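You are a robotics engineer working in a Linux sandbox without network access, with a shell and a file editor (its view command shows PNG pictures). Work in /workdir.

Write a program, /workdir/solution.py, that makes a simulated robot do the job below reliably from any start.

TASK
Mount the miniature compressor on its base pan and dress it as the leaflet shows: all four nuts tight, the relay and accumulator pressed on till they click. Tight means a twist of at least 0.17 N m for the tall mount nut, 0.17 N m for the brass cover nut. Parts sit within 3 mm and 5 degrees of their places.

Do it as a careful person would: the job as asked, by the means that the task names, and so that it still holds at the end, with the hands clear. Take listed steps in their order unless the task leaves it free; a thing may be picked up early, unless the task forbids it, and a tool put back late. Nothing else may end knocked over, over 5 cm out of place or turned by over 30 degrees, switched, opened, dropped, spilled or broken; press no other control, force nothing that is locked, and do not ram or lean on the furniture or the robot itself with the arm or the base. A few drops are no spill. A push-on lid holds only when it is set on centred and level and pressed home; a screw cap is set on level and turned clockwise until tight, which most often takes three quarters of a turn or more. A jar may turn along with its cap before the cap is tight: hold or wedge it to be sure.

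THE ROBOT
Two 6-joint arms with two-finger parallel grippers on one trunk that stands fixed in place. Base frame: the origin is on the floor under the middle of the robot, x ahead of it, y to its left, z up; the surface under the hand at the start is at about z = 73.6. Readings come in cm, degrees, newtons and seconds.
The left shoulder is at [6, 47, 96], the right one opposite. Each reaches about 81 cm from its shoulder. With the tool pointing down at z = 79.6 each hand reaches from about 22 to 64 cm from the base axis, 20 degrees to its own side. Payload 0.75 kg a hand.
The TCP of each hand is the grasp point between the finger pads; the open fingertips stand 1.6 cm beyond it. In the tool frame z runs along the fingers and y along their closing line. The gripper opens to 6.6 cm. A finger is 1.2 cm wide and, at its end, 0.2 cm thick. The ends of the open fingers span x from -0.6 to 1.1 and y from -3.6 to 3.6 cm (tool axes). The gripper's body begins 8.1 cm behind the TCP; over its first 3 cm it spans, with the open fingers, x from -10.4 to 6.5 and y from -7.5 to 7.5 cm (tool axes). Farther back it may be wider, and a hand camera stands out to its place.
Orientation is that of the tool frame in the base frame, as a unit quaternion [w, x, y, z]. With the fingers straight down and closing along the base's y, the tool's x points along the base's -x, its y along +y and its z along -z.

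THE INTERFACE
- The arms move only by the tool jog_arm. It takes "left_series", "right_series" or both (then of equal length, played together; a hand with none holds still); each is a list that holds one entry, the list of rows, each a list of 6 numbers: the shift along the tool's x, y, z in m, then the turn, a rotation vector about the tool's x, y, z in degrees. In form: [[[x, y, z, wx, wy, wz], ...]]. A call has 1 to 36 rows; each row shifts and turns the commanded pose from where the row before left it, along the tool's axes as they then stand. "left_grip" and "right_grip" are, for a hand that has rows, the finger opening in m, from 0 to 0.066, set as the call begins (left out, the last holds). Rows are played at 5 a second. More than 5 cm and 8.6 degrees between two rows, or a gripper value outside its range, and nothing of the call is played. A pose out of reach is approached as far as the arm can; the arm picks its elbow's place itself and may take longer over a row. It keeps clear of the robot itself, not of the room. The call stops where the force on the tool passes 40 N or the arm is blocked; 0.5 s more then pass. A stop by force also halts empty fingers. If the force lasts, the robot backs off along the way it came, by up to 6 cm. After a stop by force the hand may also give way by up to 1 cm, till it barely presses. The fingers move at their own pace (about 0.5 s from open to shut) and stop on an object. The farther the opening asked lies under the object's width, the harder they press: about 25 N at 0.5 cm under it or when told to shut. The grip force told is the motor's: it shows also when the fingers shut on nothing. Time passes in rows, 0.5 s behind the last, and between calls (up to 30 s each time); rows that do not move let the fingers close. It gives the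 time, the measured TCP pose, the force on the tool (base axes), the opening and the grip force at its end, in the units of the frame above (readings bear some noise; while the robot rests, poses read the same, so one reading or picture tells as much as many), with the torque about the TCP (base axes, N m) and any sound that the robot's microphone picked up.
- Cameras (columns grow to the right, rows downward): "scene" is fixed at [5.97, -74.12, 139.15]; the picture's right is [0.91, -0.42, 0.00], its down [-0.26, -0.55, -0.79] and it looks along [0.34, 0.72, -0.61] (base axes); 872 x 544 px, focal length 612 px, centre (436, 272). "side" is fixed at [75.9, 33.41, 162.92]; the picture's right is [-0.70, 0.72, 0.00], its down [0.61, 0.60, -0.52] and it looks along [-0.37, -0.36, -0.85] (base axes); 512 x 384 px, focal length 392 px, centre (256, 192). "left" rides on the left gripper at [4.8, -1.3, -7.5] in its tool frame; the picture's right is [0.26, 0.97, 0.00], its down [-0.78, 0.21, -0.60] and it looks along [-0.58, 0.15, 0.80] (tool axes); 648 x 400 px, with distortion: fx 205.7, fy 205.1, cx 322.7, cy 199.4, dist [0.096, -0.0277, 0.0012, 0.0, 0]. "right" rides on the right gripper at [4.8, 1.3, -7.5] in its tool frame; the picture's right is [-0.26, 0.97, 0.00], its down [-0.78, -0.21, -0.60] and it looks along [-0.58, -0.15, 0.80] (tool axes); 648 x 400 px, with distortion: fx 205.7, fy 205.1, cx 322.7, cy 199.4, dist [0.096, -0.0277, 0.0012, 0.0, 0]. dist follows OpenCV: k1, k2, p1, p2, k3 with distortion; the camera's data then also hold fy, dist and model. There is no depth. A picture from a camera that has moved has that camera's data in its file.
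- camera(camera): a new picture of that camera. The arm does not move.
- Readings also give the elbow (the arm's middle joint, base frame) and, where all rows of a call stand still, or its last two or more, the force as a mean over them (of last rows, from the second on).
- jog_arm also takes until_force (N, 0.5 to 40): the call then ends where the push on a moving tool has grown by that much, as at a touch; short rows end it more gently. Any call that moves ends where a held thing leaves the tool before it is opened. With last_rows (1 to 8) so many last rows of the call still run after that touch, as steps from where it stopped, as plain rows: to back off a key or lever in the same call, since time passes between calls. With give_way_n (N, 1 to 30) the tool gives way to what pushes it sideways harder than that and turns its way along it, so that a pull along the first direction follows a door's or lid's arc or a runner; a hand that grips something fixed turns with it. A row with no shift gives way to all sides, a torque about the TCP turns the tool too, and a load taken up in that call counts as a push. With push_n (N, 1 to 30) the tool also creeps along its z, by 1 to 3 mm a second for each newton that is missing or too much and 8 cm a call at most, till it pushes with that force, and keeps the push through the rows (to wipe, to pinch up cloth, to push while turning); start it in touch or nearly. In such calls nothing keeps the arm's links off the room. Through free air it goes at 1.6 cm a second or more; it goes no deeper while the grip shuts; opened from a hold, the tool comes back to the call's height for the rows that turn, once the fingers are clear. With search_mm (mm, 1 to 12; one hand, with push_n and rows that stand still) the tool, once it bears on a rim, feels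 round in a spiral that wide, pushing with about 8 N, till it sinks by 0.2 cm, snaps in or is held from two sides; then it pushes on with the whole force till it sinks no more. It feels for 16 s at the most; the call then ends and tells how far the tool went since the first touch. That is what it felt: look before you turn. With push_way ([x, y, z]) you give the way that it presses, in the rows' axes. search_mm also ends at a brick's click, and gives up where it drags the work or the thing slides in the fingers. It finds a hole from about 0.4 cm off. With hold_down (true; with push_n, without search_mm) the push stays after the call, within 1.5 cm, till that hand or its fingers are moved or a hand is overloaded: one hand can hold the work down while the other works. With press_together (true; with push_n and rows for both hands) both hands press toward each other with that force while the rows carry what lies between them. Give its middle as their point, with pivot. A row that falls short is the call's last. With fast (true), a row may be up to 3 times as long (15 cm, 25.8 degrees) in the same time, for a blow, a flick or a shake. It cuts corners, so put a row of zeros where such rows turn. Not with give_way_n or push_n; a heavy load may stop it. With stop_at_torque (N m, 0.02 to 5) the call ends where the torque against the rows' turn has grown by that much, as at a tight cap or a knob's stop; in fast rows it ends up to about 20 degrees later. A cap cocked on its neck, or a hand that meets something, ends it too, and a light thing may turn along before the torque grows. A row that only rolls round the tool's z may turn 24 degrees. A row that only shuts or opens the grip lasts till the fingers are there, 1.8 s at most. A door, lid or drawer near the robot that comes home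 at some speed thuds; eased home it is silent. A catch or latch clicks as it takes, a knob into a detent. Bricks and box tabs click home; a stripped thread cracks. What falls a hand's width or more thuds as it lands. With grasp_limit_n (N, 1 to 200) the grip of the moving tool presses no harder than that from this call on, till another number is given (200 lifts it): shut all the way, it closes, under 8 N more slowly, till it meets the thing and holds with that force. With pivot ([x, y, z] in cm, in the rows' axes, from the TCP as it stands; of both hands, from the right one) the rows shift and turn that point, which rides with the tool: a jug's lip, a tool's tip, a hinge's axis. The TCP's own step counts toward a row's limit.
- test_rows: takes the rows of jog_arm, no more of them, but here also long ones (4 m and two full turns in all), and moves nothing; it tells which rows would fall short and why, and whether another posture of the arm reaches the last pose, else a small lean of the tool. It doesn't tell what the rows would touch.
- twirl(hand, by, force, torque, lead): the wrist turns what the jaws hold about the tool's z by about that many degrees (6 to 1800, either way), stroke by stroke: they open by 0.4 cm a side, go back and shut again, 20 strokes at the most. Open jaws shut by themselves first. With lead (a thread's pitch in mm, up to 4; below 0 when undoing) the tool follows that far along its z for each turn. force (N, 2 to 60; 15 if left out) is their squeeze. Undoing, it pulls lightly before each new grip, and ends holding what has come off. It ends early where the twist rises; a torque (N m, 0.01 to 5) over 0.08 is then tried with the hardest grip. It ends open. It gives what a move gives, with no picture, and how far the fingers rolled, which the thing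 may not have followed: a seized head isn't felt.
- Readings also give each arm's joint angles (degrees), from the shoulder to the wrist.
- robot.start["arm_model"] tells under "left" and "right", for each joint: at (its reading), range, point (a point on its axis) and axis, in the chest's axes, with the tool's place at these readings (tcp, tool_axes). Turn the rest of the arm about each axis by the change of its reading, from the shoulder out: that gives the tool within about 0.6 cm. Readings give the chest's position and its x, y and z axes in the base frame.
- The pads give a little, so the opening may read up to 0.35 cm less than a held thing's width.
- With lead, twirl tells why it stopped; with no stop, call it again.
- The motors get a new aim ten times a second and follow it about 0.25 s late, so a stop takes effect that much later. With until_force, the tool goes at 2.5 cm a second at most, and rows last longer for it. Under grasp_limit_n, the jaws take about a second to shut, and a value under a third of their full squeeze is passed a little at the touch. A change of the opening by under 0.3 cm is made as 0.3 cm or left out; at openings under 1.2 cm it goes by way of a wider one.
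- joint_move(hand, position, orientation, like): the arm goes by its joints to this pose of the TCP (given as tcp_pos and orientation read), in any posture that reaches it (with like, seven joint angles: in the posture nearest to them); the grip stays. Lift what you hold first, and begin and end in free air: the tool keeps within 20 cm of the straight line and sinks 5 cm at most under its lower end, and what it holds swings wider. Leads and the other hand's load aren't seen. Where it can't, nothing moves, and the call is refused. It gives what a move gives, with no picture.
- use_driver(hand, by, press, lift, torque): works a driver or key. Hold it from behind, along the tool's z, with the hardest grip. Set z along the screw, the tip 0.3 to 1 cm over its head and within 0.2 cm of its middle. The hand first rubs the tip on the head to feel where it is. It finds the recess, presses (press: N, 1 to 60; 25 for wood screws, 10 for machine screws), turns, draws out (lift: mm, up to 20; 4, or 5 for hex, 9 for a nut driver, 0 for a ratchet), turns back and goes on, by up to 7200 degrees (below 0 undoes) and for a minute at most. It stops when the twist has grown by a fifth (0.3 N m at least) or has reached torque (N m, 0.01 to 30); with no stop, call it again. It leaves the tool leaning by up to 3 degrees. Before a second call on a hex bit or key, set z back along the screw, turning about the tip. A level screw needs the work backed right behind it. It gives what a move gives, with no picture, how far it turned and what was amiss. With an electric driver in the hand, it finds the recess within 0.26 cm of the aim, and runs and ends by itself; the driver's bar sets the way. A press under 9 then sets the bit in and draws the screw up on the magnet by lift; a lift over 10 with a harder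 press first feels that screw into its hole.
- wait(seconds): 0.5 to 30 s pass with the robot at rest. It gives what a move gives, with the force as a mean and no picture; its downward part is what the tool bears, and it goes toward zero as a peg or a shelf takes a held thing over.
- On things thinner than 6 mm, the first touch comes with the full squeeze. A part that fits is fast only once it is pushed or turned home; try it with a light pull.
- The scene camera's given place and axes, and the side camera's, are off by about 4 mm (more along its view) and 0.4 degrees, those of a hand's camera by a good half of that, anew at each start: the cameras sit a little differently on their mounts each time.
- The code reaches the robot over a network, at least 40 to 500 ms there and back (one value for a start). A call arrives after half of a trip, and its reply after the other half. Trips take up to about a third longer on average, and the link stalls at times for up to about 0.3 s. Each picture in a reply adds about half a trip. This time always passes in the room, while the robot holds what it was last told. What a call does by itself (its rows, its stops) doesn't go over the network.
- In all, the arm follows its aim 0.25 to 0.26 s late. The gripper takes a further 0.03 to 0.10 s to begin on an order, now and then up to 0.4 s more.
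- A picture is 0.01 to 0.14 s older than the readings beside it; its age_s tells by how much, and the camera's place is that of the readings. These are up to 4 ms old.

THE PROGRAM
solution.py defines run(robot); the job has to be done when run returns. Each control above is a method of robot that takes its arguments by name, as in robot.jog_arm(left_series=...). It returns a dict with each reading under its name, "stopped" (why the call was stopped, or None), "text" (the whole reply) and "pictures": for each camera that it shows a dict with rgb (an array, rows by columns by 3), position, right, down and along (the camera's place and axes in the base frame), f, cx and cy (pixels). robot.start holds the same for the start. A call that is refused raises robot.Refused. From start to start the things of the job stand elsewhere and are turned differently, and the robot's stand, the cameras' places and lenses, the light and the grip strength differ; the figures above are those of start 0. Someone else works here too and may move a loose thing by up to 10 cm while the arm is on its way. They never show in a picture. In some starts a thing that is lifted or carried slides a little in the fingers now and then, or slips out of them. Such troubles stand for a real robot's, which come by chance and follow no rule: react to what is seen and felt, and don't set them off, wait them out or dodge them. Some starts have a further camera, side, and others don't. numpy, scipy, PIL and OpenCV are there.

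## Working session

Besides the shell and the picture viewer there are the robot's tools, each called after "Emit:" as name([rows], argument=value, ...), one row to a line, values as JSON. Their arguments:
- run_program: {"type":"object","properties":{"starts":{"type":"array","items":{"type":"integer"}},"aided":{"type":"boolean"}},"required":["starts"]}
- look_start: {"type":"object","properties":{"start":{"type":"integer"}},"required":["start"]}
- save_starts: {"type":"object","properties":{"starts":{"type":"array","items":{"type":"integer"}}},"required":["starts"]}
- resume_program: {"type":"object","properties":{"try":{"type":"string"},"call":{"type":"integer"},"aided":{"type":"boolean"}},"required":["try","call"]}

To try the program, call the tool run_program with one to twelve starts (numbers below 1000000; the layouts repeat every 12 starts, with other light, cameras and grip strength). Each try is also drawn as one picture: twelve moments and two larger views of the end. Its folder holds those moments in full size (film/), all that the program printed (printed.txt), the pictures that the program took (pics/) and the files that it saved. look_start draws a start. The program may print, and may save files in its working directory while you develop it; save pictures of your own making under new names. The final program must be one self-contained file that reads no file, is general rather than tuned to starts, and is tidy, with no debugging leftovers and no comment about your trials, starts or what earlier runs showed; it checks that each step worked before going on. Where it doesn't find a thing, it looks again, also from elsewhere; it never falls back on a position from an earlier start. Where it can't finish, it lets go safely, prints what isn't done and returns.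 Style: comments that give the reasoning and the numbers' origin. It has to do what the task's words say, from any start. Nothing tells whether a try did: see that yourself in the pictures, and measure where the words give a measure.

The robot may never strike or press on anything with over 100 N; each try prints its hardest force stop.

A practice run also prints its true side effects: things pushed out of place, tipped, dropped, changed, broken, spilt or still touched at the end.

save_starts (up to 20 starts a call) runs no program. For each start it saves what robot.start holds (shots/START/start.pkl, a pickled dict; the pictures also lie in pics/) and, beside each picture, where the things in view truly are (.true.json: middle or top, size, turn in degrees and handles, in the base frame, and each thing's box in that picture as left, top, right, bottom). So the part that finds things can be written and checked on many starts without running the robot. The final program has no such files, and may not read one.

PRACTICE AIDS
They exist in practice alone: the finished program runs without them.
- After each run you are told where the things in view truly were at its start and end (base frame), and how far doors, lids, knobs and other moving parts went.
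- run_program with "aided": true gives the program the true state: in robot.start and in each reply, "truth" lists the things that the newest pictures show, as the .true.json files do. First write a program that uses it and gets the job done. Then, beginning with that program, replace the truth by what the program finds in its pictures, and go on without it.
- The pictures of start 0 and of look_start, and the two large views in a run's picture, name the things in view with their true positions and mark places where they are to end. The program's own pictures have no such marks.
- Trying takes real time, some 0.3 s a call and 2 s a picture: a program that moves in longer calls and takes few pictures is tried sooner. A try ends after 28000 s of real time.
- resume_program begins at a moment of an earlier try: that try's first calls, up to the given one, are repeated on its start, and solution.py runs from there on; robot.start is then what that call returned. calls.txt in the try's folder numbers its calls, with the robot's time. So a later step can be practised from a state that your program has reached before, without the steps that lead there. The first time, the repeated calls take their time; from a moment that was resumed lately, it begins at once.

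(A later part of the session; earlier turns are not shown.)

```bash
cd /workdir && head -270 src/80*
```

```text
# ---------------------------------------------------------------------------------------------
# The leaflet's steps.
# ---------------------------------------------------------------------------------------------

class Step:
    """One part's way into its seat, which is given in the frame of the pan or of the compressor.
    entry is the height above the seat at which part and seat first meet, catch that at which the
    part waits to be screwed or pressed home. From drop cm above that it gets there by itself. aside
    keeps it off the centre stud on its way down."""

    def __init__(self, kind, on_pan, seat, entry, catch=0.0, drop=0.35, most_lean=35, aside=(0, 0, 0)):
        self.kind, self.on_pan, self.seat = kind, on_pan, pose(None, seat)
        self.entry, self.catch, self.drop, self.most_lean, self.aside = entry, catch, drop, most_lean, np.array(aside)


STUDS = STUD_CIRCLE + FEET
STEPS = [*[Step(MOUNT, True, stud + 2.1 * UP, 4.5, drop=2.3) for stud in STUDS],
         Step(COMPRESSOR, True, STUD_CIRCLE + 3.1 * UP, 2.6, most_lean=56),
         *[Step(BUSH, True, stud + 4.1 * UP, 2.4, drop=1.0) for stud in STUDS],
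         *[Step(TALL_NUT, True, stud + 6.2 * UP, 0.8, 0.55, most_lean=2) for stud in STUDS],
         Step(ACCUMULATOR, False, (*SOCKET, 6.4), 1.05, 0.15, most_lean=56),
         Step(PROTECTOR, False, (*POCKET, 8.7), 0.75, 0.1, most_lean=25, aside=(0, -0.6, 0)),
         Step(RELAY, False, (*POST, 8.85), 0.7, 0.46, most_lean=25, aside=(0, 0.6, 0)),
         Step(COVER, False, (0, 0, 9.3), 2.1, drop=0.7),
         Step(BRASS_NUT, False, (0, 0, 11.6), 0.8, 0.5, most_lean=2)]
# Where the pan can be gripped (along its front rim and by its studs), and the middle of its weight.
PAN_HANDLES = np.vstack([slab([0.15 - PAN_HALF[0]], range(-9, 6, 2), [PAN_RIM + 0.25]), STUDS + 4.5 * UP])
PAN_MIDDLE = np.array([0, 2.2, 0])
# Points of the pan that have to be over the board, or it tips on its skids when the accumulator is pressed.
PAN_BEARING = np.array([[-2, -10.5, 0], [-2, 10.5, 0], [-5.5, 0, 0]])
LIFTING_REACH = 56   # how far from its shoulder a leaning hand can lift the compressor
HOVER = 2.2          # the height above the entry from which a seat is last looked at
ROLL_END = 160.0     # the wrist's roll is used this far either way
TIGHT = 0.28         # N m: the task's 0.17, with a margin for the wrist's friction of up to 0.05
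# Where the fingertips press on a part that clicks home: their height on it, and their opening.
PRESS_POINTS = {RELAY: (1.05, 0.8), ACCUMULATOR: (2.9, 1.2)}
NUTS = (TALL_NUT, BRASS_NUT)
TRIES = 6            # how often a step is begun before the job is given up


class Job(Hands):
    def __init__(self, robot):
        super().__init__(robot)
        self.sighted = None    # the arm that has last seen a seat from near, and the seat's owner
        self.unmoved = []      # parts that could not be got out of the pan's way
        self.placed = {}       # for each step, the part that is in its seat and the arm that put it there

    # The pan's place. A nut can be turned only with the tool upright, which an arm manages to
    # about 59 cm from its shoulder, and so the pan has to be drawn nearer.

    def reach_for_nuts(self, T):
        """For the pan at T, how much farther the better placed arm could reach over its studs."""
        nuts = apply(T, [*(STUDS + 6.2 * UP), STUD_CIRCLE + 14.7 * UP])
        wrists = nuts + (WRIST_TO_TCP + 2 + HOVER + 1) * UP
        return max(60.0 - np.linalg.norm(wrists - arm.chain.shoulder, axis=1).max() for arm in self.arms)

    def wishes(self):
        """What may be asked of the pan's pose, the most first; each gives the cm to spare. Where no
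        one place suits the nuts and the arm next to the compressor, the compressor goes in first, as
        near to that arm as may be."""
        for compressor in self.room.loose(COMPRESSOR):
            def within(reach, T):
                return reach - norm((apply(T, STUD_CIRCLE) - self.nearer_arm(compressor.at).chain.shoulder)[:2])

            return [lambda T: min(within(LIFTING_REACH + 2, T), self.reach_for_nuts(T)),
                    *(functools.partial(within, LIFTING_REACH + more) for more in (3, 7, 10))]
        return [self.reach_for_nuts]

    def from_edge(self, T):
        """How much nearer to the board's front edge the pan could stand."""
        return apply(inverse(self.room.board.T) @ T, PAN_BEARING)[:, 0].min() + BOARD_HALF[0]

    def in_the_way(self, workplace):
        return [part for part in self.room.loose() if part not in self.unmoved
                and self.room.leeway(apply(part.T, part.shape.skin), workplace, 1.2 if part.kind is COMPRESSOR else 3).min() < 0]

    def drawn(self, handle, way):
        """The pan's pose once a handle is drawn along a way. Its middle swings in behind the handle
        like a trailer; 8 cm is the radius at which a plate of its size rubs."""
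        T = self.room.pan.T
        lever = T[:3, :3] @ ((handle - PAN_MIDDLE) * [1, 1, 0])
        before = math.radians(wrap(heading(way) - heading(lever)))
        after = 2 * math.atan(math.tan(before / 2) * math.exp(-norm(way) * norm(lever) / (8 ** 2 + norm(lever) ** 2)))
        return shifted(T, way) @ pose(rot_z(math.degrees(before - after)), handle) @ pose(None, -handle)

    def pan_grip(self, arm, handle, way, cleared=()):
        """(cost, tool pose) of the best grip by which to draw a handle along a way."""
        pan = self.room.pan

        def extra_cost(arm, tool):
            if handle[2] < 3.0 and abs(tool[:3, 1] @ pan.T[:3, 0]) < 0.99:
                return math.inf
            # Across the fingers' closing line only friction holds.
            return 3 * (1 - (tool[:3, 1] @ unit(way)) ** 2) + strain(arm, shifted(tool, way))

        stance = Stance(HANDLE, pan.T @ pose(None, handle), Space(self.room, cleared), [arm], extra_cost=extra_cost)
        return stance.best_tool(arm, HANDLE.holds[stance.costs.argmin()])

    def plan_draw(self, wish):
        """(workplace, arm, handle, way) that meets a wish with the least drawing, turning and clearing, or None."""
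        room, plans = self.room, []
        for place in apply(room.board.T, slab(np.arange(-8, 4.1), np.arange(-6, 26.1), [0])):
            way = place - room.pan.at
            if wish(shifted(room.pan.T, way)) < -2:
                continue
            for handle, arm in itertools.product(PAN_HANDLES, self.arms):
                # The waist is too soft to shove the pan sideways, so an arm moves it in line with its shoulder.
                aslant = 90 - abs(90 - angle(way[:2], (arm.chain.shoulder - apply(room.pan.T, handle) - way / 2)[:2]))
                T = self.drawn(handle, way)
                if aslant < 30 and self.from_edge(T) > 0 and wish(T) > 1:
                    plans.append((0.6 * norm(way) + 0.3 * abs(rotvec(inverse(room.board.T) @ T)[2]) + (aslant / 15) ** 2,
                                  T, arm, handle, way))
        fixed = np.vstack([room.holder] + [apply(part.T, part.shape.skin) for part in self.unmoved])
        best = math.inf, None
        for cost, T, *draw in sorted(plans, key=lambda plan: plan[0]):
            if cost < best[0] and room.leeway(fixed, T, 1.5).min() > -0.7:
                cleared = self.in_the_way(T)
                cost += 2 * sum(part.kind.span for part in cleared)
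                if cost < best[0] - 1:
                    best = min(best, (cost + self.pan_grip(*draw, cleared)[0], (T, *draw)), key=lambda plan: plan[0])
        return best[1]

    def to_clear(self):
        """The loose parts in the pan's way, and those in the compressor's: once the pan is near, there
        may be no room left to pass them to the other hand."""
        parts = self.in_the_way(self.room.workplace)
        for compressor in self.room.loose(COMPRESSOR):
            arm = self.nearer_arm(compressor.at)
            beyond = norm((compressor.at - arm.chain.shoulder)[:2]) - LIFTING_REACH
            parts += self.plan_slide(arm, compressor, (beyond + 1.5) * (beyond > 0))[1]
        return [part for part in parts if part not in self.unmoved]

    def clear_way(self):
        """Move those parts, the big ones first. Returns whether that could be done."""
        for _ in range(20):
            parts = self.to_clear()
            if not parts:
                return True
            movable = next((part for part in sorted(parts, key=lambda part: -part.kind.span) if self.next_leg(part)), None)
            part = movable or parts[0]
            part = self.locate(part.kind, part)
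            if part in self.to_clear():
                if not self.next_leg(part):
                    if movable:
                        continue
                    self.unmoved.append(part)
                    return False
                self.put_aside(part)
        raise Trouble("the pan's way could not be cleared")

    def draw_pan(self, arm, handle, way):
        pan = self.room.pan
        self.sight(arm, pan)
        tool = self.pan_grip(arm, handle, way)[1]
        if tool is None:
            raise Trouble("there is no room to grip the pan")
        # As deep as may be; the corner of a leaning fingertip is lower than its middle.
        tool = shifted(tool, (0.9 * abs(tool[2, 0]) - 0.25) * UP)
        arm.set_opening(2.4)
        self.travel(arm, backed_off(tool, 5))
        self.close_in(arm, tool, 5)
        arm.squeeze()
        # It slides at about 17 N, for which the soft joints need some 4 cm of lead. The lead is
        # kept in the joints' own terms, from how far they still trail. The aim's height gives way
        # to the vertical force, from before the start: pressed down, the pan would not slide.
        lead, rise, count = np.zeros(6), 0.0, math.ceil(norm(way) / 1.5)
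        for number in range(-2, count + 5):
            goal = arm.joints_for(shifted(tool, np.clip(number / count, 0, 1) * way + rise * UP))
            start, end = arm.command, arm.holding(goal) + lead
            arm.play([start + share * (end - start) for share in np.linspace(0.2, 1, 5)])
            log("   drawn", arm.miss(tool), arm.force, arm.opening)
            if arm.stopped or arm.opening < 0.1 or arm.miss(tool) @ unit(way) > norm(way) - 0.3:
                break
            lead += 0.6 * (goal - arm.q) * (number > 0)
            rise += 0.04 * (arm.force[2] + 2)
        if arm.stopped:
            self.room.barred.append(tool)
        self.room.move(pan, self.drawn(handle, arm.miss(tool) * [1, 1, 0]))
        arm.rest()
        arm.regain_command()
        arm.set_opening(2.4)
        arm.glide(backed_off(arm.tool, 6), 0.6)
        self.sighted = None

    def bring_pan_near(self):
        room = self.room
        for _ in range(6):
            room.workplace = room.pan.T
            for wish in self.wishes():
                # Once work has begun, the reserve in the reach takes up the pan's small shifts.
                if wish(room.pan.T) > (-0.3 if self.placed else 0.3):
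                    return
                plan = self.plan_draw(wish)
                if plan:
                    break
            else:
                # From the board's front it cannot be drawn sideways, so it is first pushed back.
                plan = self.plan_draw(lambda T: self.from_edge(T) - min(11.5, self.from_edge(room.pan.T) + 8))
                if not plan:
                    break
            room.workplace, *draw = plan
            log("DRAW", draw[0].hand, *draw[1:], apply(inverse(self.room.board.T), self.room.workplace[:3, 3]), rotvec(inverse(self.room.board.T) @ self.room.workplace)[2], [part.kind.name for part in self.in_the_way(self.room.workplace)])
            if self.clear_way():
                self.draw_pan(*draw)
                self.unmoved = []
                self.take_stock()
            log("PAN", apply(inverse(self.room.board.T), self.room.pan.at), rotvec(inverse(self.room.board.T) @ self.room.pan.T), wish(self.room.pan.T))
        raise Trouble("the pan could not be drawn into reach")

    # Seating a part

    def sight(self, arm, parent):
        """Look at the pan or the compressor with the arm that is to work on it: what is left of that
        arm's errors is then the same in the looking and in the doing."""
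        if self.sighted != (arm, parent):
            on_pan = parent is self.room.pan
            views = self.look_round(apply(parent.T, STUD_CIRCLE + 5 * UP if on_pan else 7 * UP), None, 4, 18, arm)
            fit = self.refit(parent, views, [0.5, 0.5, 0.2, 0.3, 0.3, 3], 1.0)
            if fit.support < BELIEVED:
                self.take_stock()
                raise Trouble("the pan is not where it was")
            self.room.move(parent, fit.T)
            self.sighted = arm, parent

    def goal(self, step, part, parent):
        def roll_used(arm, tool):
            return abs(MIRROR[arm.hand] * arm.joints_for(tool)[5] + ROLL_END) / 20 if step.most_lean < 5 else 0

        return Stance(part.kind, parent.T @ step.seat, Space(self.room, [part]), self.arms, step.entry + HOVER,
                      step.most_lean, 0.9, roll_used)

    def fetch(self, step, parent):
        """Get a part for this step into a hand that can seat it, by way of the board if it has to
        change hands or be turned over. Returns that arm."""
        part = None
        for _ in range(8):
            part = self.locate(step.kind, part)
            goal = self.goal(step, part, parent)
            leg = self.open_leg(part, [goal])
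            if not leg:
                continue
            start, arm, hold, end = leg
            if end is goal:
                self.sight(arm, parent)
            self.take(arm, part, start, hold)
            if end is goal:
                return arm
            self.set_down(arm, end)
        raise Trouble("the %s does not get nearer to its place" % step.kind.name)

    def insert(self, arm, step, parent):
        """Lower the held part as far as it goes without force. Returns the tool's pose with the part
        right home, and the part's foot in the tool frame."""
        part, kind = arm.held, step.kind
        tool = self.goal(step, part, parent).best_tool(arm, arm.hold, 4 if kind in NUTS else 12)[1]
        if tool is None:
            raise Trouble("the %s has turned in the fingers" % kind.name)
        self.travel(arm, shifted(tool, parent.T[:3, :3] @ step.aside + (step.entry + HOVER) * UP))
        for _ in range(3):
            fit = self.refit(parent, [self.check_hold(arm)], [0.06, 0.06, 0.02, 0.05, 0.05, 0.3])
            if fit.count > 45 and fit.support < BELIEVED:
                raise Trouble("the seat of the %s is not where it was" % kind.name)
            seat = (fit if fit.count > 45 else parent).T @ step.seat
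            if kind is not COMPRESSOR:
                seat[:3, :3] = swing(part.axis, seat[:3, 2] * np.sign(part.axis[2])) @ part.T[:3, :3]
            tool = seat @ inverse(arm.hold)
            foot = apply(inverse(tool), seat[:3, 3] + kind.foot)
            arm.glide(shifted(tool, (step.entry + 0.55) * UP), 0.5)
            if not arm.settle(shifted(tool, (step.entry + 0.45) * UP), foot, 0.09 if kind.rubber else 0.06, 0.25):
                arm.lift(HOVER)
```

```bash
cd /workdir && tail -n +271 src/80*
```

```text
                break
            log("  above", arm.miss(tool, foot), truth(self, part.kind, part.at))
            if kind.rubber:
                # Rubber is held so lightly that it would slide in the fingers unfelt, so this is looked for.
                hold = arm.hold
                arm.lower(tool, foot, step.entry - 0.5)
                self.check_hold(arm)
                if norm(arm.hold[:3, 3] - hold[:3, 3]) < 0.3 and angle(arm.hold[:3, 2], hold[:3, 2]) < 10:
                    arm.lower(tool, foot, 0.3)
            elif arm.lower(tool, foot, step.catch - 0.3) > step.catch + 0.2 and kind not in NUTS:
                log("  stuck", arm.miss(tool, foot), arm.force, truth(self, part.kind, part.at))
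                arm.pause(2, push_n=9, search_mm=2.5, push_way=(-arm.tool[2, :3]).tolist())
            miss = arm.miss(tool, foot)
            log("  lowered", miss, arm.force, truth(self, part.kind, part.at))
            self.check_grip(arm)
            if miss[2] < step.catch + step.drop and norm(miss[:2]) < 0.45:
                return shifted(tool, miss * [0.5, 0.5, 0]), foot
            arm.rest()
            arm.lift(step.entry + 1.2 - miss[2])
        raise Trouble("the %s does not go into its seat" % kind.name)

    def confirm(self, arm, part, step, parent, proud):
        """See that the part sits where it should, or up to proud cm higher."""
        def sits(fit, within):
            miss = fit.T[:3, 3] - part.at
            miss[2] -= np.clip(miss[2], 0, proud)
            return fit.support > BELIEVED and norm(miss) < within and angle(fit.T[:3, 2], part.axis) < 25 * within

        if not sits(self.refit(part, [arm.look()], [0.2, 0.2, 0.1, 4, 4, 1]), 0.22):
            views = self.look_round(apply(part.T, part.kind.middle), part, 4, 14, arm)
            self.room.move(parent, self.refit(parent, views, [0.3, 0.3, 0.1, 0.2, 0.2, 2], 0.6).T)
            sights = self.room.sights(views, part, radius=part.kind.height + step.entry)
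            fit = max((Fit(part.shape, shifted(part.T, rise * UP), sights).refine(LOOSE)
                       for rise in np.arange(0, step.entry + 0.4, 0.4)), key=lambda fit: fit.gain)
            log("  confirm", fit.T[:3, 3] - part.at, angle(fit.T[:3, 2], part.axis), fit.support, fit.gain, snap(fit))
            if not sits(fit, 0.32):
                part.T, part.parent = fit.T, None
                del self.placed[step]
                raise Trouble("the %s does not sit in its place" % part.kind.name)

    # Pressing home

    @property
    def clicked(self):
        return any(arm.clicked for arm in self.arms)

    def press_till_click(self, arm, tool, point, pushes):
        for push in pushes:
            arm.press(tool, point, push)
            log("   press", push, arm.miss(tool, point), arm.force, arm.clicked)
            if arm.stopped or self.clicked:
                break
        arm.rest()
        arm.regain_command()

    def press_from_above(self, arm, part):
        """Press on the part's top with the fingertips. They can push harder than a grip, which
        slips at 25 N, and leave the part free to stand straight. Returns the arm that has done it:
        the given one, if that reaches."""
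        height, opening = PRESS_POINTS[part.kind]
        tip = np.array([PAD[0], 0, FINGERTIP])

        def best_tool():
            stance = Stance(part.kind, part.T, Space(self.room, [part]), [arm], slack=opening - 2 * part.kind.radius)
            return stance.best_tool(arm, pose(rot_y(180), tip) @ pose(None, -height * UP))[1]

        if best_tool() is None:
            arm = self.other(arm)
            self.sight(arm, part.parent)
        tool = best_tool()
        if tool is None:
            raise Trouble("the %s cannot be pressed from above" % part.kind.name)
        self.travel(arm, shifted(tool, 3 * UP))
        arm.set_opening(opening)
        arm.glide(shifted(tool, (part.kind.height / 2 - height + 0.5) * UP), 0.5)
        arm.settle(shifted(tool, (part.kind.height / 2 - height + 0.4) * UP), tip)
        arm.lower(tool, tip, -0.5)
        self.press_till_click(arm, tool, tip, (15, 20, 24, 28, 31, 34))
        arm.glide(shifted(tool, 3.5 * UP), 0.5)
        arm.set_opening(3.5)
        return arm

    # Screwing on

    def roll_to(self, arm, roll, **options):
        arm.roll(roll - MIRROR[arm.hand] * arm.command[5], **options)

    def start_thread(self, arm, step, parent):
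        """Turn the nut under a light push, then draw the barely closed fingers off it. A nut that
        has taken the thread stays behind; a firm pull would shift the pan."""
        nut = arm.held
        for _ in range(3):
            tool, foot = self.insert(arm, step, parent)
            arm.press(tool, foot, 4)
            self.roll_to(arm, ROLL_END, pace=12, grasp_limit_n=15)
            arm.rest()
            log("  turned", arm.miss(tool, foot), arm.force, arm.moment, truth(self, nut.kind, nut.at))
            arm.pause(grasp_limit_n=3)
            arm.lift(2.0)
            arm.pause(2)
            log("  pulled", arm.miss(tool), arm.force, arm.opening, truth(self, nut.kind, nut.at))
            if arm.opening < 2 * nut.kind.radius - 0.4:
                arm.held = None
                return
            arm.squeeze()
        raise Trouble("the %s does not take the thread" % nut.kind.name)

    def centre_on(self, arm, nut, step):
        """Find the nut between the open fingers. The two pictures are half a turn of the wrist apart,
        which cancels the errors in the camera's place."""
        views = []
        for roll in (ROLL_END - 70, -90):
            self.roll_to(arm, roll)
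            views.append(arm.look())
        seat = nut.T = nut.parent.T @ step.seat
        nut.T = shifted(seat, step.catch / 2 * UP)
        fit = self.refit(nut, views, [0.3, 0.3, 0.3, 0.5, 0.5, 1], 0.6)
        shift = (fit.T[:3, 3] - seat[:3, 3]) if fit.support > BELIEVED else None
        nut.T = seat
        log("  centre", shift, truth(self, nut.kind, nut.at))
        if shift is not None:
            self.room.move(self.room.pan, shifted(self.room.pan.T, shift * [1, 1, 0]))
        return shift is not None

    def pull_tight(self, arm):
        """Turn in small steps with the full grip. Once the nut bears, the twist grows by about 0.01 N m
        a degree. Returns whether the nut is tight."""
        twists = []
        while len(twists) < (35 if max(twists, default=0) > 0.1 else 8):
            arm.roll(2.0, still=3)
            twists.append(arm.moment[2])
            log("   twist", truth(self, TALL_NUT if arm.tool[2, 3] < self.room.board.at[2] + 11 else BRASS_NUT, arm.tool[:3, 3]), arm.q[5], arm.moment)
            if len(twists) > 1 and min(twists[-2:]) > TIGHT:
                return True
        # A weak grip slips before that; five readings need less of a margin than two.
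        return np.convolve(twists, np.full(5, 0.2)).max() > TIGHT - 0.025

    def tighten(self, arm, nut, step):
        """Run the nut down with a light grip, which slips at about 0.1 N m, and pull it tight. That
        takes six turns of 1 mm. Returns whether it is tight."""
        wide, origin = 2 * nut.kind.radius + 0.8, np.zeros(3)

        def aim(rise=0.0):
            R = arm.tool[:3, :3]
            return pose(swing(R[:, 2], -nut.axis) @ R, nut.at + (nut.kind.height / 2 + 0.6 + rise) * UP)

        if norm(arm.miss(aim(), origin)) > 3:
            self.travel(arm, pose(rot_z(heading(nut.at - arm.chain.shoulder)) @ rot_y(180), aim(2.5)[:3, 3]))
        snug = False
        for stroke in range(14):
            arm.set_opening(wide)
            if stroke == 0 or snug:
                arm.settle(aim(0.6), origin, 0.2, 0.5)
                if not self.centre_on(arm, nut, step):
                    return False
            self.roll_to(arm, -ROLL_END)
            if not arm.settle(aim(), origin, 0.12, 0.25):
                return False
            arm.rest(aim())
            log("  stroke", stroke, arm.miss(aim(), origin), arm.force, truth(self, nut.kind, nut.at))
            arm.squeeze(FULL_GRIP if snug else 11)
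            if abs(arm.opening + 0.1 - 2 * nut.kind.radius) > 0.3:
                snug = True
                continue
            if snug and self.pull_tight(arm):
                return True
            self.roll_to(arm, ROLL_END, pace=ROW_ROLL if stroke < 4 else 12, grasp_limit_n=11, stop_at_torque=0.07)
            snug = arm.stopped or stroke > 5
            log("   ran", arm.q[5], arm.moment, arm.opening, arm.stopped, arm.miss(aim(), origin))
        return False

    # The steps

    def place(self, step, parent):
        """Bring the step's part into its seat and leave it there."""
        self.bring_pan_near()
        if step.kind is COMPRESSOR:
            for part in self.room.loose():
                if part.kind is not COMPRESSOR and self.room.over_pan(part.at):
                    self.put_aside(self.locate(part.kind, part))
        arm = self.fetch(step, parent)
        part = arm.held
        arm.clicked = self.other(arm).clicked = False
        try:
            if part.kind in NUTS:
                self.start_thread(arm, step, parent)
            else:
                tool, foot = self.insert(arm, step, parent)
                if step.catch:
                    self.press_till_click(arm, tool, foot, (10, 14, 18))
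                self.let_go(arm, 0.9)
        except Trouble as trouble:
            log("  trouble over the seat", trouble)
            # What leaves the fingers over its seat may have stayed there, which is looked at next.
            if norm(((arm.tool @ arm.hold) - parent.T @ step.seat)[:2, 3]) > 1 or not self.has_lost(arm):
                raise
            self.let_go(arm, 2 * part.kind.radius)
        part.T, part.parent = parent.T @ step.seat, parent
        self.placed[step] = arm, part

    def mount(self, step):
        parent = self.room.pan if step.on_pan else next(part for part in self.room.parts if part.kind is COMPRESSOR)
        if step in self.placed:
            self.sight(self.placed[step][0], parent)
        else:
            self.place(step, parent)
        (arm, part), fast = self.placed[step], True
        if part.kind in NUTS:
            fast = self.tighten(arm, part, step)
            arm.rest()
            arm.set_opening(2 * part.kind.radius + 0.8)
            arm.glide(backed_off(arm.tool, 3.5), 0.6)
        elif part.kind in PRESS_POINTS:
            if not self.clicked:
                self.confirm(arm, part, step, parent, step.catch)
                arm = self.press_from_above(arm, part)
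            fast = self.clicked
        self.confirm(arm, part, step, parent, 0.0 if fast else step.catch)
        if not fast:
            raise Trouble("the %s does not get %s" % (part.kind.name, "tight" if part.kind in NUTS else "to click"))
        if step.catch or part.kind is COMPRESSOR:
            self.sighted = None    # these may have shifted the pan
        log("MOUNTED", part.kind.name, part.at, truth(self, part.kind, part.at))

    def attempt(self, action, *arguments):
        """Do something; after trouble, empty the hands and begin it again from a fresh look. Pictures
        that show too little to compute with (ValueError) count as trouble too."""
        for tries_left in range(TRIES - 1, -1, -1):
            try:
                for arm in self.arms:
                    self.empty_hand(arm)
                if self.room.pan and not self.stock_taken:
                    self.take_stock()
                return action(*arguments)
            except (Trouble, self.robot.Refused, ValueError) as trouble:
                log("TROUBLE", trouble, "" if isinstance(trouble, Trouble) else traceback.format_exc())
                self.sighted = None
                if not tries_left:
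                    raise Trouble(trouble) from trouble

    def withdraw(self):
        """Take the hands clear. What cannot be carried to a free spot is lowered where it is."""
        try:
            for arm in self.arms:
                if self.room.pan:
                    self.attempt(self.park, arm)
        except Trouble:
            for arm in self.arms:
                if arm.held:
                    arm.lower(arm.tool, PAD, -30)
                    self.let_go(arm)


def run(robot):
    job, done = Job(robot), 0
    try:
        job.attempt(job.explore)
        job.attempt(job.bring_pan_near)
        for step in STEPS:
            job.attempt(job.mount, step)
            done += 1
        print("The compressor is mounted and dressed.")
    except Trouble as trouble:
        print("Stopped, as %s. Not mounted: %s." % (trouble, ", ".join(step.kind.name for step in STEPS[done:])))
    job.withdraw()
```

```bash
cd /workdir && cat lg lq sm tw; cat dev/q.py; ./sm 033 | cut -c1-200 | head -120
```

```text
#!/bin/bash
# lg RUN [from] [to]: the log without clutter
sed -e 's/[a-z]* joints allow[^]]*\]//' -e 's/^     #/#/' -e 's/jog_arm/j/' -e 's/\(\.[0-9][0-9][0-9]\)[0-9]*/\1/g' -e 's/  */ /g' /workdir/runs/$1/log.txt | awk -v a=${2:-0} -v b=${3:-99999} '/^# /{n=$2} n>=a&&n<=b'
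#!/bin/bash
# lq RUN from to : log without plain moves
/workdir/lg "$@" | grep -v "^# .* j . [0-9]* [0-9.]* \[.*[0-9] *$" | grep -v "^# .*_grip': 0.066} .*[0-9] *$" | grep -v "^# .* j . 4 {'[a-z]*_grip': [0-9.]*} .*[0-9] *$" | grep -v WATCHDOG | grep -v "^# .*joint_move.*[0-9] *$" | cut -c1-${W:-190}
#!/bin/bash
# sm RUN: troubles per start
for d in /workdir/runs/$1_start*; do echo "== $(basename $d) $(grep -c MOUNTED $d/log.txt) mounted, $(grep -c WATCHDOG $d/log.txt) wd, $(grep -c '^LEG' $d/log.txt) legs"; /workdir/lg $(basename $d) | awk '/^# /{n=$2} /TROUBLE|trouble over|REFUSED|stuck|confirm|Error/{print n, $0} /^# .*(passed its limit|blocked|thud|crack|out of reach)/{print}' | cut -c1-${W:-200}; done
#!/usr/bin/env python3
import sys,glob,re
for f in sorted(glob.glob(f'/workdir/runs/{sys.argv[1]}_start*/log.txt')):
    t=[];s=0;turned=0;p=[]
    for l in open(f):
        w=l.replace('[',' ').replace(']',' ').split()
        if not w: continue
        if w[0]=='twist': t.append(round(100*float(w[-1])))
        if w[0]=='stroke': s+=1; t+=['|']*bool(t)
        if w[0]=='turned': turned+=1
        if w[0]=='press': p.append(w[1]+('!' if w[-1]=='True' else ''))
        if w[0]=='MOUNTED':
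            if 'nut' in l: print(f.split('/')[3][9:],w[1],'starts',turned,'strokes',s,*t[-22:])
            elif p: print('      ',w[1],*p)
            t=[];s=0;turned=0;p=[]
import sys,json; sys.path.insert(0,'/workdir')
import solution as S
from solution import *
def told(run,n,hand):
    j=json.load(open(f'/workdir/runs/{run}/pics/{n:03d}_{hand}.json'))
    u,_,vt=np.linalg.svd(np.column_stack([j['right'],j['down'],j['along']])); return pose(u@vt,j['position']),j
def view(J,run,n,hand,opening):
    arm=J.arms[HANDS.index(hand)]; T,j=told(run,n,hand); j['rgb']=cv2.imread(f'/workdir/runs/{run}/pics/{n:03d}_{hand}.png')[...,::-1]; arm.opening=opening
    return View(arm,j,T)
== 033_start24 15 mounted, 5 wd, 32 legs
1188  stuck [ 0. -0.04 0.41] [ 0.3 -0.9 5.7] TRUE [42.9, -9.8, 87.9] y172 t0
1256  confirm [-0.07 0.11 0.77] 2.31 0.57 66.80 snap142
1256 TROUBLE the relay does not sit in its place 
== 033_start25 15 mounted, 4 wd, 42 legs
1382  stuck [ 0.05 -0.11 0.32] [ 0.5 -0.7 5.7] TRUE [43.8, 10.6, 86.3] y-17 t0
== 033_start26 15 mounted, 6 wd, 36 legs
261 TROUBLE the rubber mount is not where it was 
1444  confirm [ 0. -0.01 0.39] 0.35 0.54 53.87 snap158
1509  stuck [0.07 0.13 0.59] [ 0.6 0.2 14.2] TRUE [45.8, -14.3, 87.4] y113 t0
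== 033_start27 10 mounted, 8 wd, 27 legs
1206 TROUBLE the accumulator is not where it was 
1293  stuck [ 0.04 -0.02 1.1 ] [-3.7 -3.8 9.8] TRUE [40.1, -13.2, 84.8] y174 t4
1306  stuck [0.2 0.15 1.03] [-4.5 -6.7 8.8] TRUE [40.2, -13.0, 84.8] y175 t8
# 1326 j r 4 {'right_grip': 0.040} 2751.10 [38.71, -12.44, 84.59] F [-0.6, -0.3, -1.6] w 4.05 0.10 | heard: thud
1336  confirm [ 0.12 0.26 -0.28] 1.22 0.21 -6.86 snap139
1336 TROUBLE the accumulator does not sit in its place 
1391 TROUBLE no loose accumulator was found 
1459 TROUBLE no loose accumulator was found 
== 033_start28 15 mounted, 4 wd, 29 legs
157 TROUBLE the rubber mount is not where it was 
1220  confirm [-0.01 0.01 0.38] 3.37 0.52 51.63 snap133
1308  trouble over the seat the right hand was stopped on its way
1308 TROUBLE the right hand was stopped on its way 
== 033_start29 15 mounted, 7 wd, 42 legs
448  stuck [0.02 0.13 2.63] [-1.1 -1.2 -0.4] TRUE [47.7, -7.2, 86.9] y-81 t1
1302  stuck [0.16 0.22 0.99] [-1.9 -3.6 7.4] TRUE [38.0, 9.5, 86.2] y-163 t3
1431  stuck [ 0.08 -0.04 0.41] [-1.2 0.4 6.3] TRUE [43.3, 8.5, 87.9] y103 t0
1542  stuck [0.15 0.08 1.03] [-3.7 -4.7 5.9] TRUE [43.1, 10.1, 89.1] y-136 t1
== 033_start30 10 mounted, 5 wd, 33 legs
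896 TROUBLE the tall nut is not in the fingers 
1317 TROUBLE the accumulator does not sit in the fingers as it should 
1345 TROUBLE there is no free way for the right hand 
1364 TROUBLE there is no free way for the right hand 
1383 TROUBLE there is no free way for the right hand 
== 033_start31 15 mounted, 8 wd, 25 legs
308 TROUBLE the red bush is not where it was 
1134  stuck [0.15 0.03 1.13] [6.8 5.8 8.7] TRUE [48.8, -16.3, 88.1] y63 t1
1146  stuck [-0.21 -0.12 0.92] [-6.4 -4.8 9.5] TRUE [48.5, -16.3, 88.0] y64 t8
1157  stuck [0.04 0.01 0.38] [-3.3 -1.5 7.6] TRUE [48.6, -16.3, 88.0] y65 t15
1177  confirm [-0.02 -0.18 0.36] 17.77 0.51 38.45 snap124
1177 TROUBLE the protector does not sit in its place 
1304  confirm [-0.01 -0.05 0.39] 0.71 0.51 48.32 snap143
1359  stuck [0.1 0.05 0.55] [ 2.1 3.3 12.2] TRUE [49.0, -14.9, 88.6] y-94 t0
# 1493 j r 1 3297.80 [50.48, -17.58, 92.68] F [0.6, -0.1, 0.0] w 3.19 0.10 stopped in row 1 (right hand): the arm was blocked (hand on something outside); the commanded pose is now the measured one | 
== 033_start32 15 mounted, 6 wd, 35 legs
230  trouble over the seat the rubber mount does not go into its seat
231 TROUBLE the rubber mount does not go into its seat 
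328  confirm [-0. 0.07 0.03] 0.64 0.77 70.58 snap37
1286  stuck [-0.09 -0.15 1. ] [-1.2 1.5 5.6] TRUE [38.0, -8.7, 84.9] y-170 t1
1306  confirm [-0.08 0.02 0.22] 0.32 0.54 48.46 snap148
1379  stuck [0.1 0.11 0.56] [-2.5 -2. 11.7] TRUE [43.0, -10.6, 86.8] y-44 t0
1479  stuck [ 0.17 -0.03 0.68] [ 0.7 -0.5 14.2] TRUE [43.5, -7.8, 87.0] y-85 t0
1498  confirm [0.07 0.12 0.3 ] 8.81 0.55 57.48 snap172
1498 TROUBLE the relay does not sit in its place 
1607  stuck [0.01 0.04 0.62] [-1.2 -1.5 6.6] TRUE [43.2, -9.2, 87.4] y6 t0
== 033_start33 15 mounted, 4 wd, 27 legs
1034  stuck [0.03 0.09 0.5 ] [ 1.2 -0.6 9.7] TRUE [37.5, -5.6, 87.2] y-87 t0
1097  confirm [-0.03 -0.05 0.4 ] 1.35 0.54 55.95 snap121
1162  stuck [0.15 0.09 0.99] [1. 0.9 8.8] TRUE [37.4, -4.1, 88.2] y-131 t0
== 033_start34 15 mounted, 9 wd, 32 legs
553  confirm [-0.01 0.01 0. ] 2.01 0.67 60.76 snap59
1295  stuck [-0.01 -0.01 0.42] [-3.2 -2.4 8.6] TRUE [45.7, -11.6, 87.1] y2 t0
1376  stuck [0.21 0.1 0.76] [ 0. 0.1 12.1] TRUE [46.8, -8.7, 87.6] y89 t0
== 033_start35 14 mounted, 14 wd, 69 legs
624 TROUBLE no loose accumulator was found 
827 TROUBLE list.remove(x): x not in list Traceback (most recent call last):
827 ValueError: list.remove(x): x not in list
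2096  stuck [ 0.38 -0.09 0.92] [-3.6 3.3 11.9] TRUE [44.0, 20.5, 84.7] y-84 t3
2156  stuck [0.06 0.06 0.56] [-1.7 0.3 5.6] TRUE [47.8, 17.1, 86.5] y125 t0
2272  stuck [ 0.16 -0.16 1.03] [-4.3 3.1 10.5] TRUE [48.5, 18.2, 87.5] y-98 t0
# 2307 j l 4 {'grasp_limit_n': 200, 'left_grip': 0.0} 5140.80 [48.68, 18.36, 93.54] F [4.0, -2.3, 0.7] w 0.00 25.10 stopped in row 2 (left hand): the held thing left the tool; the commanded pose is no
2310  trouble over the seat the brass nut is not in the fingers
2333  confirm [-0. -0.28 0.51] 5.22 0.10 -29.57 snap224
2333 TROUBLE the brass nut does not sit in its place 
2454 TROUBLE no loose brass nut was found 
2573 TROUBLE no loose brass nut was found 
2691 TROUBLE no loose brass nut was found 
```

```bash
cd /workdir && W=190 ./lq 033_start27 1262 1336; echo; W=190 ./lq 033_start30 1290 1385
```

```text
 refit pan [ 0.02 -0.02 0.04] [ 0.09 0.01 -0.28] 0.51 1829 snap126
found accumulator [ 3.83 -27.01 1.74] 88.45 45.91 0.52 6 tried 2 0.20
INSPECT accumulator [ 59.5 -34.66 75.86] [-0.1 0. 0.14] 90.26 0.59 109.54 snap127 TRUE [59.6, -34.8, 75.9] y8 t90
LEG accumulator [ 59.5 -34.66 75.86] right [ 0.77 0. -0.64] goal [ 40.06 -13.3 83.73] [ 0. -0. 1.] cpu 105.36
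 refit compressor [-0.05 0.05 -0.05] [-0.02 0.24 0.43] 0.59 862 snap128
 refit accumulator [-0.01 -0.02 -0.01] [0.01 0. 0.22] 0.54 94 snap129
 take miss [-0.05 0.01 0.12]
# 1284 j r 4 {'grasp_limit_n': 200, 'right_grip': 0.0} 2659.70 [59.26, -34.0, 76.97] F [-3.1, -1.2, 2.8] w 3.04 33.10 
 refit accumulator [0.1 0.01 0.01] [0.23 1.17 0.26] 0.35 67 snap130
 hold False [ 59.38 -34.71 78.02] 90.35 TRUE [59.4, -34.9, 78.1] y8 t90
 refit accumulator [0.15 0.01 0.06] [0.15 4.22 0.14] 0.44 68 snap131
 hold True [ 40.06 -13.52 86.89] 3.62 TRUE [40.1, -13.5, 86.8] y174 t1
 refit compressor [-0.03 -0.01 -0. ] [ 0. -0. 0.03] 0.58 153 snap132
 above [ 0.02 -0.05 1.45] TRUE [40.1, -13.3, 85.1] y174 t4
 lower 1.05 [-0.01 -0.04 1.11] [-0.8 -1.9 2.9]
 lower 0.65 [ 0.04 -0.02 1.1 ] [-3.7 -3.8 9.8]
 stuck [ 0.04 -0.02 1.1 ] [-3.7 -3.8 9.8] TRUE [40.1, -13.2, 84.8] y174 t4
# 1294 j r 2 {'push_n': 9, 'search_mm': 2.5, 'push_way': [-0.715, -0.011, 0.698]} 2699.00 [39.1, -12.45, 85.61] F [1.0, 4.9, 8.8] w 3.04 33.00 | the right tool went since the first touch: [-
 lowered [0.06 0.3 1.04] [ 0.2 0.3 -0.4] TRUE [40.1, -12.9, 84.8] y175 t8
 refit accumulator [ 0.36 0.14 -0.65] [-0.35 -1.4 -0.37] 0.48 70 snap133
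 hold False [ 40.08 -13.01 85.92] 0.05 TRUE [40.1, -12.9, 86.0] y175 t8
 refit compressor [-0. -0. 0.] [0. 0. 0.01] 0.61 157 snap134
 above [-0.06 -0.01 1.35] TRUE [40.0, -13.2, 85.1] y175 t8
 lower 0.95 [0.08 0. 1. ] [-3.5 -3.9 4.3]
 lower 0.55 [0.2 0.15 1.03] [-4.5 -6.7 8.8]
 stuck [0.2 0.15 1.03] [-4.5 -6.7 8.8] TRUE [40.2, -13.0, 84.8] y175 t8
# 1307 j r 2 {'push_n': 9, 'search_mm': 2.5, 'push_way': [-0.713, -0.006, 0.701]} 2724.50 [37.88, -10.74, 80.29] F [-0.5, -1.9, 2.1] w 3.04 33.60 stopped in row 2 (right hand): it sank and b
 lowered [-1.18 2.06 -4.3 ] [-1.5 -3.1 0.2] TRUE [38.8, -11.1, 79.6] y176 t13
 refit accumulator [ 0.55 -0.02 -0.26] [-0.02 -0.04 -0.02] 0.33 75 snap135
 hold True [ 39.31 -11.4 85.7 ] 0.87 TRUE [38.9, -11.0, 86.0] y176 t13
 refit compressor [ 0.01 0.02 -0. ] [-0. 0. 0.02] 0.59 170 snap136
 above [-0.04 0.03 1.4 ] TRUE [39.6, -12.9, 85.4] y176 t13
 lower 1.00 [-0.04 -0.05 0.92] [-0.4 -0.9 1. ]
 lower 0.60 [-0.08 -0.07 0.48] [0.6 0.5 1.6]
 lower 0.20 [-0.12 -0.1 0.03] [-1. -1. 2.]
 lower -0.13 [-0.01 0.05 -0.14] [1.1 1.5 2.2]
 lower -0.29 [-0.01 0.05 -0.14] [-1.1 -1.2 2.5]
 lower -0.45 [ 0.03 0.05 -0.14] [-4.2 -5.7 7.7]
 lowered [ 0.03 0.05 -0.14] [-4.2 -5.7 7.7] TRUE [39.6, -12.9, 83.9] y176 t13
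 press 10 [ 0.01 0.03 -0.14] [-2.1 -5.1 7.2] False
 press 14 [ 0.01 0.03 -0.15] [-0.9 -1.7 12.6] False
 press 18 [-0.01 0.02 -0.14] [-0.9 -4.4 16.9] False
# 1326 j r 4 {'right_grip': 0.040} 2751.10 [38.71, -12.44, 84.59] F [-0.6, -0.3, -1.6] w 4.05 0.10 | heard: thud
 refit accumulator [ 0.1 -0.41 -0.16] [ 0.03 -0.79 0. ] 0.20 94 snap137
 refit compressor [-0. -0.01 -0.01] [-0.03 0.04 -0.16] 0.57 682 snap138
 confirm [ 0.12 0.26 -0.28] 1.22 0.21 -6.86 snap139
TROUBLE the accumulator does not sit in its place 

 refit tall nut [ 0.04 0. -0.01] [-1.72 -2.15 0.01] 0.65 66 snap125
MOUNTED tall nut [ 41.69 -17.7 80.48] TRUE [41.6, -17.6, 80.5] y165 t0
CHECKPOINT 12 1292 cpu 167.24
INSPECT accumulator [ 37.53 -42.04 75.91] [-0.03 -0. 0. ] 89.86 0.56 82.02 snap126 TRUE [37.6, -41.9, 75.9] y85 t90
LEG accumulator [ 37.53 -42.04 75.91] right [ 0.77 0. -0.64] goal [ 41.73 -11.3 83.79] [-0. -0. 1.] cpu 167.81
 refit compressor [-0.1 -0.02 -0.07] [ 0.04 0.33 -0.05] 0.58 842 snap127
 refit accumulator [0.02 0.02 0. ] [0. 0. 0.32] 0.58 93 snap128
 take miss [-0.05 -0.04 0.01]
# 1316 j r 4 {'grasp_limit_n': 200, 'right_grip': 0.0} 3172.00 [38.55, -41.76, 76.92] F [-2.8, -1.7, 2.5] w 3.07 28.00 
 refit accumulator [ 0.04 -0.01 -0.01] [0.45 0.21 0.52] 0.29 73 snap129
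TROUBLE the accumulator does not sit in the fingers as it should 
 lower 0.36 [-0.22 -0.14 0.17] [-0.6 0.2 1.3]
 lower -0.04 [ 0. -0.07 0.16] [-9.2 -4.1 8.2]
 set down 0.16
INSPECT accumulator [ 47. -38.33 75.94] [ 0.13 -0.01 0.03] 89.86 0.60 93.11 snap130 TRUE [47.1, -38.2, 75.9] y176 t90
LEG accumulator [ 47. -38.33 75.94] right [-0.77 0. -0.64] goal [ 41.67 -11.32 83.75] [ 0. -0. 1.] cpu 168.96
 refit compressor [-0.04 -0.01 0.01] [0.01 0.21 0.14] 0.58 841 snap131
TROUBLE there is no free way for the right hand 
INSPECT accumulator [ 47.02 -38.33 75.87] [ 0.02 -0. -0.07] 89.75 0.53 72.65 snap132 TRUE [47.1, -38.2, 75.9] y176 t90
LEG accumulator [ 47.02 -38.33 75.87] right [-0.77 0. -0.64] goal [ 41.65 -11.34 83.78] [ 0.01 -0. 1. ] cpu 170.26
 refit compressor [-0. -0.01 -0.02] [-0. 0.12 -0.12] 0.58 840 snap133
TROUBLE there is no free way for the right hand 
INSPECT accumulator [ 47.02 -38.32 75.86] [ 0. 0.01 -0.02] 89.87 0.54 78.52 snap134 TRUE [47.1, -38.2, 75.9] y176 t90
LEG accumulator [ 47.02 -38.32 75.86] right [-0.77 0. -0.64] goal [ 41.67 -11.33 83.78] [ 0.01 -0. 1. ] cpu 171.43
 refit compressor [-0.02 0.02 -0.02] [0.04 0.15 0.11] 0.59 835 snap135
TROUBLE there is no free way for the right hand 
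GAVE UP there is no free way for the right hand
```

```bash
cd /workdir && cat snaps.py; python3 snaps.py 033_start27 127 130 131 133 135; ls runs/033_start27/pics | sed -n '/^12[89]/p;/^13[0-3]/p' | tr '\n' ' '
```

```text
import sys,cv2,glob,numpy as np
d=glob.glob(f'/workdir/runs/{sys.argv[1]}')[0]; fs=sorted(glob.glob(d+'/snap/*.jpg'))
if len(sys.argv)>2:
    want=set()
    for a in sys.argv[2:]:
        lo,_,hi=a.partition('-'); want|=set(range(int(lo),int(hi or lo)+1))
    fs=[f for f in fs if int(f[-7:-4]) in want]
W=1600; out=np.zeros((2400,W,3),np.uint8); x=y=h=0; wm=0
for f in fs:
    im=cv2.imread(f); cv2.putText(im,f[-7:-4],(2,14),0,0.5,(0,255,255))
    if x+im.shape[1]>W: x=0; y+=h; h=0
    if y+im.shape[0]>2400: break
    out[y:y+im.shape[0],x:x+im.shape[1]]=im; x+=im.shape[1]; h=max(h,im.shape[0]); wm=max(wm,x)
cv2.imwrite('/workdir/v/a.png',out[:y+h,:wm])
1281_right.json 1281_right.png 1284_left.json 1284_left.png 1286_left.json 1286_left.png 1288_left.json 1288_left.png 128_left.json 128_left.png 1290_left.json 1290_left.png 1292_left.json 1292_left.png 1294_left.json 1294_left.png 1296_left.json 1296_left.png 1298_left.json 1298_left.png 1301_left.json 1301_left.png 1303_left.json 1303_left.png 1307_right.json 1307_right.png 130_left.json 130_left.png 1310_right.json 1310_right.png 1312_right.json 1312_right.png 1314_right.json 1314_right.png 1316_right.json 1316_right.png 1318_right.json 1318_right.png 1320_right.json 1320_right.png 1322_right.json 1322_right.png 1324_right.json 1324_right.png 1326_right.json 1326_right.png 132_left.json 132_left.png 1330_right.json 1330_right.png 1332_right.json 1332_right.png 1334_right.json 1334_right.png 1336_right.json 1336_right.png 1338_right.json 1338_right.png 
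```

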